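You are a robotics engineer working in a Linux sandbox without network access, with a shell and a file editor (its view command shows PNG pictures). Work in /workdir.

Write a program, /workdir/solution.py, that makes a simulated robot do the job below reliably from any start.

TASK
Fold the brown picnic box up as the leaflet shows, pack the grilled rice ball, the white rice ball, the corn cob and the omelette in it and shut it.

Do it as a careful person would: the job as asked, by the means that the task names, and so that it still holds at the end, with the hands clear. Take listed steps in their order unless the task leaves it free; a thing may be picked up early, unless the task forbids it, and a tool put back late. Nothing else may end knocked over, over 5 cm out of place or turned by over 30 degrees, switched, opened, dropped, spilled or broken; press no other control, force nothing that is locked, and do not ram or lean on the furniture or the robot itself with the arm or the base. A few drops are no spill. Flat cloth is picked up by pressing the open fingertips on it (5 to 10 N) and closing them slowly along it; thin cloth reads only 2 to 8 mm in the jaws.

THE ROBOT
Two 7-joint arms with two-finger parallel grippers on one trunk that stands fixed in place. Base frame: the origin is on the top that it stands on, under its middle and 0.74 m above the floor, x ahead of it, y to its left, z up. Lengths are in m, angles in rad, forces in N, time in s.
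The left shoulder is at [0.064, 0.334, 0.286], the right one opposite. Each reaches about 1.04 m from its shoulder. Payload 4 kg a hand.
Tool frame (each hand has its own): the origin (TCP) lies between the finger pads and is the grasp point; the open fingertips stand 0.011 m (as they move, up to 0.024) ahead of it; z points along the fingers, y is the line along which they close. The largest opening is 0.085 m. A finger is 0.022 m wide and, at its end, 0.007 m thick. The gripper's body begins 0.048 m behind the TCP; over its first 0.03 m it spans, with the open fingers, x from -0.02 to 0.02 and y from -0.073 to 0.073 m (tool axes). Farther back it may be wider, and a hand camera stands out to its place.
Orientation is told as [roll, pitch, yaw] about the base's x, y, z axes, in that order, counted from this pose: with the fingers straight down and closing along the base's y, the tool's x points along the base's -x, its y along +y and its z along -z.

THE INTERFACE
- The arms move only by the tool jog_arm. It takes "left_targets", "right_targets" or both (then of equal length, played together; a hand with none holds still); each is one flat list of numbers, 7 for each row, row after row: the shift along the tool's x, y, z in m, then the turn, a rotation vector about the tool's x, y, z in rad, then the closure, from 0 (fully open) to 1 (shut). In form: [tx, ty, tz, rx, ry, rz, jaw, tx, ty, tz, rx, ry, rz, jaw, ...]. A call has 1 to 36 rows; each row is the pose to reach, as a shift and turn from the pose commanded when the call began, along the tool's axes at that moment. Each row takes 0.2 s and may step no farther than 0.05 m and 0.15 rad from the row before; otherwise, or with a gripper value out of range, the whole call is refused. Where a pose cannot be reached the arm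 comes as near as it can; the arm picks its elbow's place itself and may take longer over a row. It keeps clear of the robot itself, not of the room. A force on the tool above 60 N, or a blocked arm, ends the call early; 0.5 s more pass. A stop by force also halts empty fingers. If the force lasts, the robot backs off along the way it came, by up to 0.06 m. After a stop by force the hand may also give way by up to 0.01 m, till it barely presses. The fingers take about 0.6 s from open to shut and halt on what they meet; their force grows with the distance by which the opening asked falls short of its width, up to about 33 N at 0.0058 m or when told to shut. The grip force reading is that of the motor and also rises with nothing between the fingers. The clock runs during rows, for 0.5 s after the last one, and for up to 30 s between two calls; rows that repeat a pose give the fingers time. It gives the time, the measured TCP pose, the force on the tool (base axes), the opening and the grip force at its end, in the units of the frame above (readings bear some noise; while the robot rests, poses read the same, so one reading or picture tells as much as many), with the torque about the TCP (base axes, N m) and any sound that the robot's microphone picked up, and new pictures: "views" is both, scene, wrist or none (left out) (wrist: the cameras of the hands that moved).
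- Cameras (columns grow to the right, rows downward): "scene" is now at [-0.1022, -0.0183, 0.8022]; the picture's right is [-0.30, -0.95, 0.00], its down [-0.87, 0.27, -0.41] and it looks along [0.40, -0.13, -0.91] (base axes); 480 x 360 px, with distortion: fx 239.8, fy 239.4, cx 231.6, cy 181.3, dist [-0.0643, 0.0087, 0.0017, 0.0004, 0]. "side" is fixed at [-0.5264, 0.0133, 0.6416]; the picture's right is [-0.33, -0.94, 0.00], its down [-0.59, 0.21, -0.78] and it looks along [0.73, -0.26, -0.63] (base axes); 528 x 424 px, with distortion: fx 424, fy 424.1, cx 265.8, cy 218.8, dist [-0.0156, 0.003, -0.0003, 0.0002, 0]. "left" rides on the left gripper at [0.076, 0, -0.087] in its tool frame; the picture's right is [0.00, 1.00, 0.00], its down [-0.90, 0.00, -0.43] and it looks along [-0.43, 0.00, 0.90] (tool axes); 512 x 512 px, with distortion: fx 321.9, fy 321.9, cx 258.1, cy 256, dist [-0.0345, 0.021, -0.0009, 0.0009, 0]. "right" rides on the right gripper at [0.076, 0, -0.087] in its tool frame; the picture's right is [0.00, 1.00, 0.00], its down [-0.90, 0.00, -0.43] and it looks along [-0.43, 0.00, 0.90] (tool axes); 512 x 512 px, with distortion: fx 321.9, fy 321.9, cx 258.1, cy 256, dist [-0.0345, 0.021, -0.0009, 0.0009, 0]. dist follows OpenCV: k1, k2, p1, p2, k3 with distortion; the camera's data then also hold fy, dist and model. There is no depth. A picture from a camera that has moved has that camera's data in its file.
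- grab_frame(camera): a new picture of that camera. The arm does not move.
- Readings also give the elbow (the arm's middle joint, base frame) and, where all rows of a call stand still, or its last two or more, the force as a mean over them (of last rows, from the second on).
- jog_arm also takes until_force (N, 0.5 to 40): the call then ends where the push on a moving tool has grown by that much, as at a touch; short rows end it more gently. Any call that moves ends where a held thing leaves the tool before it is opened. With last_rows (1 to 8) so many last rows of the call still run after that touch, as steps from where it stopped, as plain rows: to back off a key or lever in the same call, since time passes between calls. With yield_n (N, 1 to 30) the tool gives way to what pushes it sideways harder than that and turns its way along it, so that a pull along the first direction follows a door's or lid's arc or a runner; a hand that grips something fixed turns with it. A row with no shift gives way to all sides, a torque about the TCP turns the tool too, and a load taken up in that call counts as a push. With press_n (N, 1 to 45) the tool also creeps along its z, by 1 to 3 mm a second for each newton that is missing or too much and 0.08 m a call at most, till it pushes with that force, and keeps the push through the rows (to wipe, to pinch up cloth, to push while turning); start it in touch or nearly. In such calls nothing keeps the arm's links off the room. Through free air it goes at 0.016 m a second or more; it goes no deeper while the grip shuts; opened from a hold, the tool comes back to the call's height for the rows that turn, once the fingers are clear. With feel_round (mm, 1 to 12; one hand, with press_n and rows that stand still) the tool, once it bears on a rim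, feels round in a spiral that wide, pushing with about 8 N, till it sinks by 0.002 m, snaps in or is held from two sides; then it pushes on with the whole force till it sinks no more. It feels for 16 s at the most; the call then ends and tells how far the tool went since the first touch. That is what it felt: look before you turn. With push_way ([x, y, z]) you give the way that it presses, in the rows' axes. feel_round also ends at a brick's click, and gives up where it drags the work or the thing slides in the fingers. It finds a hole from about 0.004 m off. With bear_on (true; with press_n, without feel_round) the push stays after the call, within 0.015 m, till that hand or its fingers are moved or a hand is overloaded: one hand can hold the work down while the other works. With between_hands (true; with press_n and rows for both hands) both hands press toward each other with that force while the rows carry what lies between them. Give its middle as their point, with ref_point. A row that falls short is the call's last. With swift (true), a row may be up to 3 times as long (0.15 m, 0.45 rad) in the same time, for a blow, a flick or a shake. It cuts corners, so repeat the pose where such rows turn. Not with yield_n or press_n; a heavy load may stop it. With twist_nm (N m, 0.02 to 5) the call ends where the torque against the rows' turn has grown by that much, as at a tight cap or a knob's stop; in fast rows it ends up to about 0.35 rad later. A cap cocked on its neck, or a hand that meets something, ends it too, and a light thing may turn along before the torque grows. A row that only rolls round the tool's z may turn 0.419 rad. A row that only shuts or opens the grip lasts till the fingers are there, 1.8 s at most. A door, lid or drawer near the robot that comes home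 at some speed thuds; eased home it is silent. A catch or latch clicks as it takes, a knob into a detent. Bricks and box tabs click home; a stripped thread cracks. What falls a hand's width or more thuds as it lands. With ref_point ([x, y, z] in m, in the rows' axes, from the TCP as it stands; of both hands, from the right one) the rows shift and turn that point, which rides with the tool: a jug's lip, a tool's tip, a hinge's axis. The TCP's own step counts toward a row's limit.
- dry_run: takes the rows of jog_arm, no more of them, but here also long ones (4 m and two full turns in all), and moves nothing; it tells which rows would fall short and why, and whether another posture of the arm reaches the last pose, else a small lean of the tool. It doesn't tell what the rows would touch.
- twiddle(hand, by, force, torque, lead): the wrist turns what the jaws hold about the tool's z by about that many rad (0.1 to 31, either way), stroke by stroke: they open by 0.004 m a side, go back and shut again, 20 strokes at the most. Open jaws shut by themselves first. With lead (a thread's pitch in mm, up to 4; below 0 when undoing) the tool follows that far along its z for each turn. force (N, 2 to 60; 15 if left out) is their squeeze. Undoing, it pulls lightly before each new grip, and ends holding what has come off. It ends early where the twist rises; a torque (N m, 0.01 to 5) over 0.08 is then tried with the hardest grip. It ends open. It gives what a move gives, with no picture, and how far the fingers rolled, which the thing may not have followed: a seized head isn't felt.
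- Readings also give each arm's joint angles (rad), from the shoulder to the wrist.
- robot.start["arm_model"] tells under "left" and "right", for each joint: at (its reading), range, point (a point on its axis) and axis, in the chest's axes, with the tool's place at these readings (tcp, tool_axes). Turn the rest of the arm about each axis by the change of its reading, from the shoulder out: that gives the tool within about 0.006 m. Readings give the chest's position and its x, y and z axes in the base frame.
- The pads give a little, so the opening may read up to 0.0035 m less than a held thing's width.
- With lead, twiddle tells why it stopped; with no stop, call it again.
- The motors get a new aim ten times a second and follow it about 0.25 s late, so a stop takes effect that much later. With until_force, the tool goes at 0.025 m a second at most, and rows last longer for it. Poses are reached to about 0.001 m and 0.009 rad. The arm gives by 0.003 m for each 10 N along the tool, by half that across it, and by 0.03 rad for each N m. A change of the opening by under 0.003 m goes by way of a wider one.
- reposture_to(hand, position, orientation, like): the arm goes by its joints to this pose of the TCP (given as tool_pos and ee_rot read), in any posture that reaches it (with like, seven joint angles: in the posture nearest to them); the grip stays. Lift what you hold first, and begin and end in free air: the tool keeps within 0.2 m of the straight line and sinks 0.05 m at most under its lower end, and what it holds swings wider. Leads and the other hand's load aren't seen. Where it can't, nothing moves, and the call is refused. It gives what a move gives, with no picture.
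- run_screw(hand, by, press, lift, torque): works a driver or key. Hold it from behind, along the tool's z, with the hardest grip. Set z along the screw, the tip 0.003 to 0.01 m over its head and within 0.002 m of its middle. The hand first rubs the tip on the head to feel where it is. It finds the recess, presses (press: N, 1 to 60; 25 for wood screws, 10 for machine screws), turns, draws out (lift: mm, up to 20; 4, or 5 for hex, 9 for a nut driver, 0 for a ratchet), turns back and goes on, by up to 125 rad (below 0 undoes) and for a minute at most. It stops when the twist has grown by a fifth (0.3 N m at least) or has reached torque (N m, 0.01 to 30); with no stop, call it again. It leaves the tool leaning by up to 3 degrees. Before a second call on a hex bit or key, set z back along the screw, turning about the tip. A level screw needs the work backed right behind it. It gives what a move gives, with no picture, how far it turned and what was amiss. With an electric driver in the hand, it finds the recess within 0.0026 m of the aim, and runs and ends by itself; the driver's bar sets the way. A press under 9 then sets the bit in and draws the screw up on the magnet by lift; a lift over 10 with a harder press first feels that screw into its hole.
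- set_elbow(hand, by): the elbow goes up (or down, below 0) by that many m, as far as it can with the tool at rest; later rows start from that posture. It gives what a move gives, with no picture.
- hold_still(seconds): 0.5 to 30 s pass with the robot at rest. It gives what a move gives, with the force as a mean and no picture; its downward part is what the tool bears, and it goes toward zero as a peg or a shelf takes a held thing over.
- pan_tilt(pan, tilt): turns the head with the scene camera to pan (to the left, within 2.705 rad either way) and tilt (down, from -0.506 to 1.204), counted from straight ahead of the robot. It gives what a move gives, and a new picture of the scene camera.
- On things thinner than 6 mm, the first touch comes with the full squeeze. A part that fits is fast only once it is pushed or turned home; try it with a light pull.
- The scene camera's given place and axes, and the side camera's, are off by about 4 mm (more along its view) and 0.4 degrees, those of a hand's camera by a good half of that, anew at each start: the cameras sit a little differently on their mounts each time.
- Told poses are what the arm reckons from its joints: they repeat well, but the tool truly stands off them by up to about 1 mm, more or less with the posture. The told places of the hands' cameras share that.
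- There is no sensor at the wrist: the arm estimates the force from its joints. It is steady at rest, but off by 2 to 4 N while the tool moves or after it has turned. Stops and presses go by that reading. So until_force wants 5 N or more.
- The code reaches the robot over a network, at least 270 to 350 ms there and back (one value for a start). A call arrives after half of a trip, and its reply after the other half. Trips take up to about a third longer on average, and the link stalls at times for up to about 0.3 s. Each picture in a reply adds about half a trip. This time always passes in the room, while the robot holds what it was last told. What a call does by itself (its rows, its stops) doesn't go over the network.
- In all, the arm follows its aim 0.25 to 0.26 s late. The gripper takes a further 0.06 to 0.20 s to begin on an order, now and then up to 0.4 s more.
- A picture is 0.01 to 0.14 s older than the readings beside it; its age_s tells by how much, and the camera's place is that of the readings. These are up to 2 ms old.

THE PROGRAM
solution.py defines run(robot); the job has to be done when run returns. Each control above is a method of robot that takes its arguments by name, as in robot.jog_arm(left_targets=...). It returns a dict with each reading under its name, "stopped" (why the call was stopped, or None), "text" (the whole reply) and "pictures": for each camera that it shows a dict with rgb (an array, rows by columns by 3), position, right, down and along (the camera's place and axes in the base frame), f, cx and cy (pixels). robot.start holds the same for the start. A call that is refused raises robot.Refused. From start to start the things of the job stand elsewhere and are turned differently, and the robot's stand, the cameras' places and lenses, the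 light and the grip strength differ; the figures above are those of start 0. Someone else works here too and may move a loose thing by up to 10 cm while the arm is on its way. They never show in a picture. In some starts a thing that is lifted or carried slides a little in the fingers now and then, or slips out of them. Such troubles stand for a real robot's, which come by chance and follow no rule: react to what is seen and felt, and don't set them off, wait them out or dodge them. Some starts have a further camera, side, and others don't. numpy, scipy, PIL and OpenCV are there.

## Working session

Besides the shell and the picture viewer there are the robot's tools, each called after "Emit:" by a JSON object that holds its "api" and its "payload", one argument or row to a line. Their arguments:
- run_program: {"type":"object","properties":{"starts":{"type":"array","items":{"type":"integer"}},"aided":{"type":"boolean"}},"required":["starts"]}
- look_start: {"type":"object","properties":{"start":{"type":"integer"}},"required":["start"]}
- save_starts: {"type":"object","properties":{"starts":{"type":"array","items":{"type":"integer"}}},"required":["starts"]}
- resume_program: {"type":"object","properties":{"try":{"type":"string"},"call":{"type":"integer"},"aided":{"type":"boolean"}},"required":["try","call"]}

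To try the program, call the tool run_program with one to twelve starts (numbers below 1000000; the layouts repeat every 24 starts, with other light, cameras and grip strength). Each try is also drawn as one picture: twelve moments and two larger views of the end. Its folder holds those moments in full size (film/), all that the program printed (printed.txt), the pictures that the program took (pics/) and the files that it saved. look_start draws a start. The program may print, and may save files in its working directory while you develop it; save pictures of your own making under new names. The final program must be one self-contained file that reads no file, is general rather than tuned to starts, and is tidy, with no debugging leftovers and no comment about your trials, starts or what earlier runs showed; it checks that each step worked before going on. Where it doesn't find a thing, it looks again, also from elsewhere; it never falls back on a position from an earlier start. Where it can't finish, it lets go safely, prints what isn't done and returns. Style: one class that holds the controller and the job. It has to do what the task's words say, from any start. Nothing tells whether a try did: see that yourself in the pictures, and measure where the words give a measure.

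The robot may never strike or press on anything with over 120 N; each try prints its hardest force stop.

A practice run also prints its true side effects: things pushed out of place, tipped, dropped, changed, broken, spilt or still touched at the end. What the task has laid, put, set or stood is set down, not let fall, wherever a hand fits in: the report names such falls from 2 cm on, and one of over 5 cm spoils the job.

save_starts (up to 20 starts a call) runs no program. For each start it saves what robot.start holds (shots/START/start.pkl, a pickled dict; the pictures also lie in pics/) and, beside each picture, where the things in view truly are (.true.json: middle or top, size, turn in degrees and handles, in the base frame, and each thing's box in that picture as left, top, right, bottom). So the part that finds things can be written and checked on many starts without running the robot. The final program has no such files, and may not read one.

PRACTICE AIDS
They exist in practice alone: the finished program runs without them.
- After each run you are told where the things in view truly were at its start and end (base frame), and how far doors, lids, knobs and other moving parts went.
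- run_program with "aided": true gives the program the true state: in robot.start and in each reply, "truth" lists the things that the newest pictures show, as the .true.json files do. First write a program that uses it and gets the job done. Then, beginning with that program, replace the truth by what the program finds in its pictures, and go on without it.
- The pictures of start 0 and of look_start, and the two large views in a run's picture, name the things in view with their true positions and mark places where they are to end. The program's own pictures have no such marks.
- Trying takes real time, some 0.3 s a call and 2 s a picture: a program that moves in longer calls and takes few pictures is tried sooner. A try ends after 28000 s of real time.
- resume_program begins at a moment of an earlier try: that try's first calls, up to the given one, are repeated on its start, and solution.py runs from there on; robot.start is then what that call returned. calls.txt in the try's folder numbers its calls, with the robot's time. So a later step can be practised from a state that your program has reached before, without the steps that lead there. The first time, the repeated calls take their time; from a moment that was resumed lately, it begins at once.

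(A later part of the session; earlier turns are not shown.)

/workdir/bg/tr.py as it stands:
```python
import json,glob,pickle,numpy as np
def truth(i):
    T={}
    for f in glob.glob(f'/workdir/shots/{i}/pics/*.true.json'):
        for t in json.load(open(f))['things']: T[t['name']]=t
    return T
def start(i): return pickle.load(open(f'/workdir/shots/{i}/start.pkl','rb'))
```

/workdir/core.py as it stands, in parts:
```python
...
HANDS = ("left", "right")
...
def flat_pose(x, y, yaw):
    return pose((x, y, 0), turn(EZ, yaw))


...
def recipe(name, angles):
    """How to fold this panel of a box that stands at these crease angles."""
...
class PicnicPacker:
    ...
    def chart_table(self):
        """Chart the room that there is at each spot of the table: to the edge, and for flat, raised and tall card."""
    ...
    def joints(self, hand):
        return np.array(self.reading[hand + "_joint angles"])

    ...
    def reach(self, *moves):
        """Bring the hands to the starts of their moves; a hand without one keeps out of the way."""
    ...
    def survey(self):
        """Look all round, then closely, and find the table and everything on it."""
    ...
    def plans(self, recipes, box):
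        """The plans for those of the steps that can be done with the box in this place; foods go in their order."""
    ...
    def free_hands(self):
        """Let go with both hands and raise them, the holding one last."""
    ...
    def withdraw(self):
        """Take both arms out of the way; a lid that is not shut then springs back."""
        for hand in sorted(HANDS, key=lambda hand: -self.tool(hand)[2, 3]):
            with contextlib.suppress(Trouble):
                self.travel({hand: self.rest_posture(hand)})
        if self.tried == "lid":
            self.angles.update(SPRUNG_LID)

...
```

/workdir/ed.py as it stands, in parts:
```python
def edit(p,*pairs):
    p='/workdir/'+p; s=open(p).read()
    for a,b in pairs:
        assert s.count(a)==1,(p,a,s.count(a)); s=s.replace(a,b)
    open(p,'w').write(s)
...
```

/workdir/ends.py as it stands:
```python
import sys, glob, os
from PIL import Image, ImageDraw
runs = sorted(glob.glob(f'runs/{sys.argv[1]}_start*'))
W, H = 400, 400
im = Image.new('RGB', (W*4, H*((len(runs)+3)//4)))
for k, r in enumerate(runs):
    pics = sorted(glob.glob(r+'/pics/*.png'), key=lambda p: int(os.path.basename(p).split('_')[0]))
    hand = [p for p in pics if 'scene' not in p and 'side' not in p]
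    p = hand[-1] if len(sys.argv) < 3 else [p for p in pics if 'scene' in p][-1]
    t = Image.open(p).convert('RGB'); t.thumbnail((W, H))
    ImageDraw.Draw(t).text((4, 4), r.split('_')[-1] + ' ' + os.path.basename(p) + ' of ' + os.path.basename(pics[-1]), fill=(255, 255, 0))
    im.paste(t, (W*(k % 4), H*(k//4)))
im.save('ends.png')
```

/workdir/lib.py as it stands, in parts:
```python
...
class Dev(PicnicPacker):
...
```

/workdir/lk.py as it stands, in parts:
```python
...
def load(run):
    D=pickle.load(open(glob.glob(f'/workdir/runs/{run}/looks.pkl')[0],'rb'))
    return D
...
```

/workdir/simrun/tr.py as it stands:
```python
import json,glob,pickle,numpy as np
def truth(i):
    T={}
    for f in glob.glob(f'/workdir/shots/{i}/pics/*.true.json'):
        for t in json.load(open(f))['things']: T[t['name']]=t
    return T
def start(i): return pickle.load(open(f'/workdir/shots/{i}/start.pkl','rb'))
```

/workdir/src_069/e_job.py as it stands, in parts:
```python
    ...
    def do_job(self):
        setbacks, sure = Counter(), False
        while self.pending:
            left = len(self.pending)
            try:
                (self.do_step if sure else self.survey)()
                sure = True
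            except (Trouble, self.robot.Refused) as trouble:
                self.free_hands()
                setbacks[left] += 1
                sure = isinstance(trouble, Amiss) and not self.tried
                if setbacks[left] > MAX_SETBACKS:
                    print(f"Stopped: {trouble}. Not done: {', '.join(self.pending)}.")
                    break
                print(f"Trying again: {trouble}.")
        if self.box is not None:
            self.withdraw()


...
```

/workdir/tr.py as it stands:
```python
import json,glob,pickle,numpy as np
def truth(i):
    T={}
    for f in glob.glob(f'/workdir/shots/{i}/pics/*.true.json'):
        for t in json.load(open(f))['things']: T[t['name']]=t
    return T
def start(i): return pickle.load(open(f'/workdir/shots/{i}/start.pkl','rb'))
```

View /workdir/runs/070_start183/film.png

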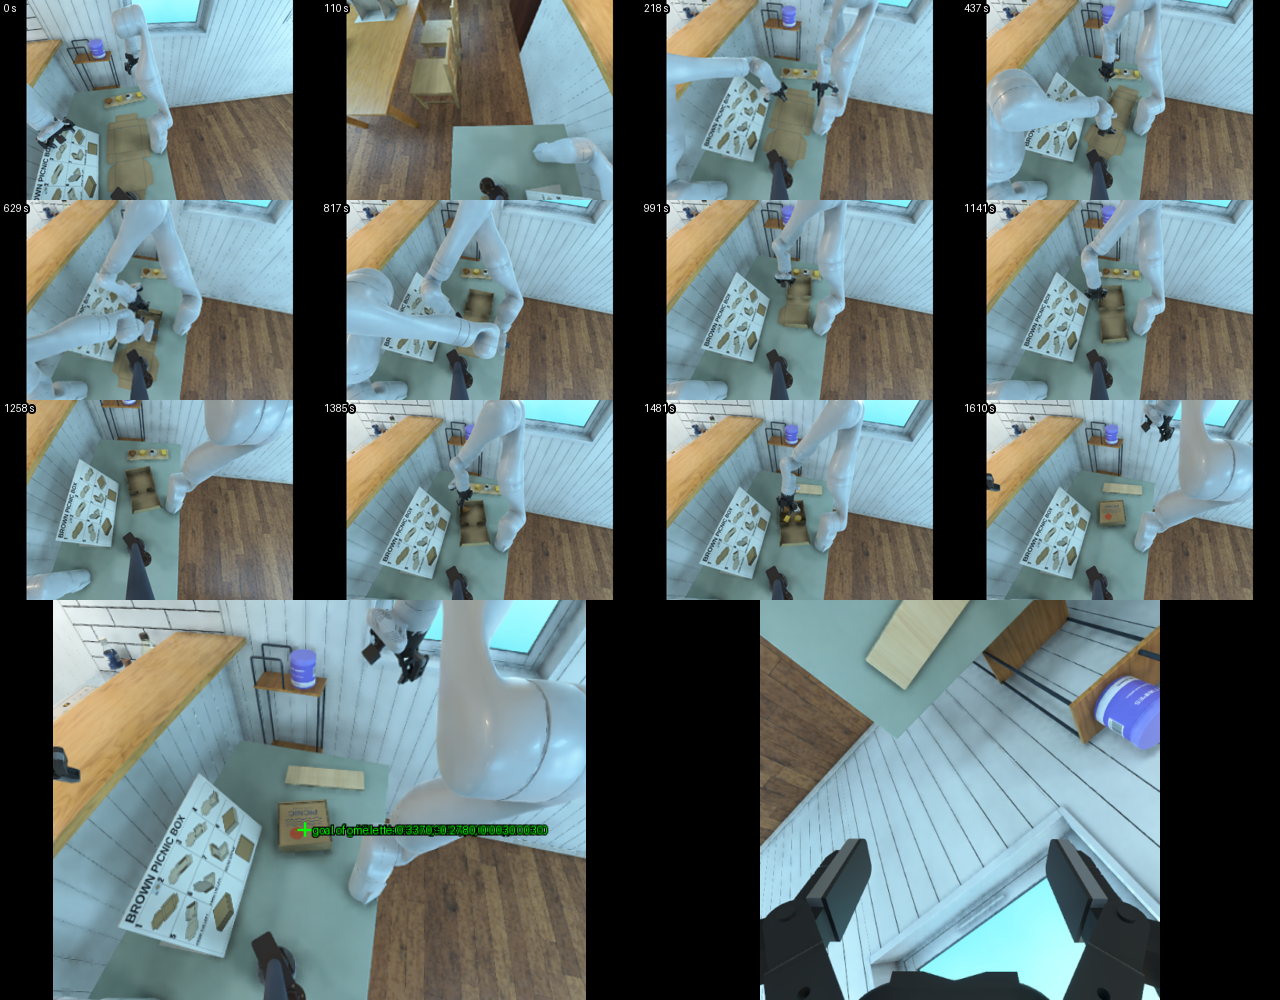

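```bash
cd /workdir && export OMP_NUM_THREADS=1 OPENBLAS_NUM_THREADS=1 && cat > t40.py <<'EOF'
import pickle, glob, numpy as np
np.set_printoptions(precision=2, suppress=True, linewidth=200)
tot=0
for r in sorted(glob.glob('runs/06[5789]_start*')):
    try: T=pickle.load(open(r+'/trace.pkl','rb'))
    except Exception as e: continue
    last=None; ev=[]
    for c in T:
        if c['k']=='reposture_to':
            tot+=1; h=c['a']['hand']; like=np.array(c['a']['like'])
            if 'out' not in c: ev.append(f"{c['n']}R{h[0]}")
            else:
                d=np.abs(np.array(c['out'][h+'_joint angles'])-like)
                if d.max()>.2: ev.append(f"{c['n']}D{h[0]}{d.argmax()}:{d.max():.1f}")
        if 'out' in c and 'left_joint angles' in c['out']: last=c['out']
    if ev: print(r[5:], ' '.join(ev))
print(tot)
EOF
python3 t40.py; ls t3[6-9].py; head -30 t36.py
```

```text
065_start35 41Rl 42Dl6:0.3 67Dl6:0.7 283Dl0:1.0 395Dr2:0.2
065_start70 107Dr6:0.2 129Dr6:0.4 173Dr6:0.6
067_start105 311Dr5:0.4 313Dr5:0.3 430Dl0:0.2
067_start108 524Dl2:0.2
067_start110 59Dr2:0.5
067_start98 130Dr4:0.5 278Dr0:0.7 365Dr6:3.3 373Rl 403Dl4:0.6 440Dl6:0.7
067_start99 54Dl4:0.4 84Dl6:1.5
068_start120 303Dl4:0.9 327Rl
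068_start127 106Dl0:1.0 151Dl6:0.2
068_start134 67Dl4:0.4 632Dr0:0.2
069_start146 63Dr0:0.9 109Dr6:0.9 417Dl4:0.9 563Dl4:0.4 564Dl2:0.2 577Dl5:3.2 580Rl 581Rl
069_start154 27Dl0:0.3 28Dl2:0.4 29Dl0:0.3
069_start155 148Dr2:0.2 336Dr4:0.4
069_start157 269Dr2:0.2
069_start164 594Dr0:0.3
069_start165 359Dr0:0.5
8279
t36.py
t37.py
t38.py
t39.py
from ta import *; import time
X=Tr('068_start129')
for n in (209,216,237,243):
    d=X.at(n); h='left'; res=[]
    g=d.rest_posture(h); t=time.time()
    for k in range(5): w=d.route(h,d.joints(h),g,d.present_spheres(OTHER[h])[None]); res.append(w and len(w)); W=w or globals().get('W')
    print(n,d.joints('left'),d.joints('right'),g,res,time.time()-t)
print(np.array(W))
for n in range(49,209):
    t=X.T[n]
    if t['k']=='reposture_to' and t['a']['hand']=='left': print(n,np.round(t['a']['like'],2), 'out' in t and X.gaps(n,'left'))
```

```bash
cd /workdir && ls runs/070_start175/pics | grep png | tail -22 | tr '\n' ' '; cat runs/070_start175/pics/854_left.json | head -c 700; echo; cat sim.py | head -90
```

```text
618_left.png 627_scene.png 628_left.png 629_left.png 634_scene.png 635_left.png 639_scene.png 640_left.png 648_left.png 650_left.png 659_scene.png 660_left.png 661_left.png 667_scene.png 668_left.png 672_scene.png 673_left.png 813_scene.png 814_left.png 815_right.png 850_scene.png 854_left.png {"position": [0.0192, 0.506, 0.3791], "right": [-0.8667, 0.499, 0.0038], "down": [0.4951, 0.8589, 0.1317], "along": [0.0624, 0.116, -0.9913], "f": 321.9, "cx": 258.1, "cy": 256.0, "fy": 321.9, "dist": [-0.0345, 0.021, -0.0009, 0.0009, 0], "model": "radial", "age_s": 0.08}
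"""offline kinematic run of the whole job: sim.py first last [seed]"""
from lib import *
import lib,sys
from tr import start,truth
class Fake:
    Refused=ZeroDivisionError
    def __init__(s,i): s.start=dict(start(i)); s.r=dict(s.start); s.calls=0
    def put(s,h,q):
        T=s.d.forward(h,q[None])[0][0]
        s.r=dict(s.r); s.r.update({h+'_joint angles':q,h+'_tool_pos':T[:3,3],h+'_ee_rot':Rotation.from_matrix(T[:3,:3]@FINGERS_DOWN).as_euler('xyz'),'stopped':None,'text':''})
    def reposture_to(s,hand,like,**k): s.calls+=1; s.put(hand,np.array(like)); return s.r
    def hold_still(s,**k): s.calls+=1; return s.r
    def jog_arm(s,**k):
        s.calls+=1
        for h in HANDS:
            if h+'_targets' in k:
                q=np.array(s.r[h+'_joint angles'])[None]
                for row in np.reshape(k[h+'_targets'],(-1,7)):
                    q,ok=s.d.tracked(h,q,(s.d.aim[h]@pose(row[:3],Rotation.from_rotvec(row[3:6]).as_matrix()))[None])
                    if s.d.joint_room(h,q)[0]<-.04: s.d.log.append('LIMIT'); break
                s.put(h,q[0]); s.r[h+'_gripper_width']=(1-row[6])*.085
        return s.r
class Sim(Dev):
    def survey(s):
        if s.table is not None: return s.withdraw()
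        s.layout(s.i); T=truth(s.i)
        for k,n in enumerate(FOODS):
            s.foods[n]=true_food(n,T[n]) if n in T else true_food(n,{'centre':placed(s.board,(0,(-.12,.04,-.04,.12)[k],0)),'yaw':yaw_of(s.board)+(30,-8,0,6)[k],'foot_top_z':(.012,.038)})
        s.table=s.table@pose((0,-.05*(s.i%24 in (4,5,13,18,21))*0,0))
    def measure_box(s,slack,*a,**k):
        if s.tried:
            s.angles=recipe(s.tried,s.angles).result; s.box=flat_pose(*(place_of(s.box)+s.random.normal(size=3)*[.003,.003,.7])); s.pending.remove(s.tried); s.tried=None
    def press_down(s,*a): pass
    def look(s,*a): return []
    def stands_on_edge(s,n): return False
    def free_hands(s): s.log.append('TROUBLE'); PicnicPacker.free_hands(s)
    def choose(s,names):
        n,p=PicnicPacker.choose(s,names); s.log.append(f"{''.join(w[0] for w in n.split()) if ' ' in n else n[:4]}:{p.work.hand[0]}{p.cost:.1f}"); s.trace.append((n,place_of(s.box),dict(s.angles))); return n,p
    def shift_box(s,way): s.log.append('>'); PicnicPacker.shift_box(s,way)
    def note_food(s,n,forms,views,frame,slack):
        s.foods[n]=s.foods[n]._replace(frame=frame); return True
    def check_grip(s,*a): pass
def make(i,seed=0):
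    r=Fake(i); d=r.d=Sim(r); d.i=i; d.log=[]; d.trace=[]; d.random=np.random.default_rng(seed); return d
if __name__=='__main__':
  for i in eval(sys.argv[1]):
    t=time.time(); d=make(i,int(sys.argv[2]) if len(sys.argv)>2 else 0); d.do_job()
    print(i,' '.join(d.log),'| calls',d.robot.calls,'t',round(time.time()-t),flush=True)
    pickle.dump(d.trace,open(f'v/trace{i}.pkl','wb'))
```

```bash
cd /workdir && export OMP_NUM_THREADS=1 OPENBLAS_NUM_THREADS=1 && python3 - <<'EOF'
import pickle
S=pickle.load(open('runs/069_start146/states.pkl','rb'))
k=max(S); print({a:round(float(v)) for a,v in S[k]['angles'].items()}, S[k]['pending'])
open('v/ang.txt','w').write(repr({a:round(float(v)) for a,v in S[k]['angles'].items()}))
EOF
cat > ep.py <<EOF


class Spy:
    def __init__(s, r): s.r, s.start, s.Refused, s.last, s.ev = r, r.start, r.Refused, r.start, []
    def __getattr__(s, k):
        f = getattr(s.r, k)
        def g(**a):
            before = {h: np.array(s.last[h + '_joint angles']) for h in HANDS}
            try: out = f(**a)
            except s.Refused as e:
                print('  REFUSED', a.get('hand'), str(e)[:160]); s.ev.append(('R', a, before, str(e))); raise
            if k == 'reposture_to':
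                d = np.array(out[a['hand'] + '_joint angles']) - a['like']
                s.ev.append(('D' if np.abs(d).max() > .2 else 'ok', a, before, d))
                if np.abs(d).max() > .2: print('  OFF', a['hand'], np.round(a['like'], 1), np.round(d, 1))
            if 'left_joint angles' in out: s.last = out
            return out
        return g


def run(robot):
    spy = Spy(robot); d = Dev(spy); d.survey()
    d.random = np.random.default_rng(int(abs(robot.start['left_tool_pos'][0]) * 1e4))
    d.box, d.angles, d.pending, d.foods = flat_pose(.035, .539, -55), $(cat v/ang.txt), ['lid'], {}
    d.chart_table()
    for k in range(4):
        plan = d.plans({'lid': recipe('lid', d.angles)}, d.box).get('lid')
        if not plan: print('no plan'); break
        print('plan', round(plan.cost, 2), plan.hold.hand, np.round(plan.hold.joints[0], 1), np.round(plan.work.joints[0], 1))
        try: d.reach(plan.hold, plan.work); print('  reached'); d.withdraw()
        except Trouble as t: print(' ', t); d.free_hands()
    pickle.dump(spy.ev, open('ev.pkl', 'wb'))
EOF
./mk ep.py
```

```text
{'right side': 90, 'right front ear': 89, 'right back ear': 90, 'left side': 90, 'left front ear': 89, 'left back ear': 90, 'front': 89, 'ridge': 90, 'inner': 90, 'left wing': 98, 'flap': 58, 'right wing': 100, 'back': 34, 'lid': -1} ['lid']
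```

Emit:
{"api": "run_program", "payload": {
  "starts": [175],
  "aided": true
}}

```text
start 175: the program ran to its end; ended at 238 s after 94 calls; force stops 0; side effects: none; picture: runs/071_start175/film.png
truly, at the start (base frame, m): brown picnic box middle [0.021, 0.165, 0.002], turned -2.0 degrees; grilled rice ball middle [0.301, -0.321, 0.025], turned 39.0 degrees; brown picnic box inside top [0.021, 0.166, 0.003], turned -2.0 degrees; white rice ball middle [0.277, -0.16, 0.025], turned 1.0 degrees; corn cob middle [0.29, -0.244, 0.026], turned 9.0 degrees; omelette middle [0.264, -0.085, 0.023], turned 15.0 degrees; lid middle [0.34, -0.56, 0.341], turned 160.0 degrees; purple wipes tub middle [0.34, -0.56, 0.286], turned 160.0 degrees; pale serving board middle [0.284, -0.206, 0.006], turned 9.0 degrees; leaflet middle [0.392, 0.284, 0.133], turned -85.0 degrees
truly, at the end (base frame, m): brown picnic box middle [0.021, 0.165, 0.002], turned -2.0 degrees; grilled rice ball middle [0.301, -0.321, 0.025], turned 39.0 degrees; brown picnic box inside top [0.021, 0.166, 0.003], turned -2.0 degrees; white rice ball middle [0.277, -0.16, 0.025], turned 1.0 degrees; corn cob middle [0.29, -0.244, 0.026], turned 9.0 degrees; omelette middle [0.264, -0.085, 0.023], turned 15.0 degrees; lid middle [0.34, -0.56, 0.341], turned 160.0 degrees; purple wipes tub middle [0.34, -0.56, 0.286], turned 160.0 degrees
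truly, parts that move: brown picnic box right front ear turns from 90 (shut) to 0 (open) degrees: -0 at the start, -0 to -0 on the way, -0 at the end; brown picnic box right side turns from 90 (shut) to 0 (open) degrees: 0 at the start, 0 to 0 on the way, 0 at the end; brown picnic box front wall turns from 90 (shut) to 0 (open) degrees: -0 at the start, -0 to -0 on the way, -0 at the end; brown picnic box wall top turns from 90 (shut) to 0 (open) degrees: -0 at the start, -0 to -0 on the way, -0 at the end; brown picnic box inner wall turns from 90 (shut) to 0 (open) degrees: -0 at the start, -0 to -0 on the way, -0 at the end; brown picnic box right back ear turns from 90 (shut) to 0 (open) degrees: 0 at the start, 0 to 0 on the way, 0 at the end; brown picnic box back wall turns from 90 (shut) to 0 (open) degrees: -0 at the start, -0 to -0 on the way, -0 at the end; brown picnic box left side turns from 90 (shut) to 0 (open) degrees: -0 at the start, -0 to -0 on the way, -0 at the end
plan 1.77 right [ 1.6  1.2 -0.9  0.8  1.4  1.1  0.6] [-1.3  0.6  0.1  1.5 -0.4  1.4  0.9]
  reached
plan 1.64 right [ 1.6  1.2 -0.9  0.8  1.4  1.1 -1. ] [-1.   0.7  0.6  1.5 -0.7  1.5  1.1]
  reached
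plan 1.65 right [ 1.6  1.2 -0.9  0.8  1.4  1.1  2.1] [-1.1  0.5  0.1  1.6 -0.3  1.2  0.7]
  reached
plan 1.85 right [ 1.6  1.2 -0.9  1.1  1.8  1.1  1.7] [-1.6  0.6 -0.7  1.6  0.2  1.2  0.3]
  reached
```

```bash
cd /workdir && ./mk && cmp solution.py solution_070.py
```

```text
(no output)
```

```bash
cd /workdir && export OMP_NUM_THREADS=1 OPENBLAS_NUM_THREADS=1 && PYTHONPATH=. python3 - <<'EOF'
from ed import edit
edit('src/e_job.py', ("setbacks[left] += 1\n", "setbacks[left] += 0.5 if isinstance(trouble, NoWay) else 1\n"))
EOF
./mk && python3 lint.py && diff solution.py solution_070.py; rm -rf src_072; cp -r src src_072
```

```text
undefined set()
no attr set()
2196 lines
2184c2184
<                 setbacks[left] += 0.5 if isinstance(trouble, NoWay) else 1
---
>                 setbacks[left] += 1
```

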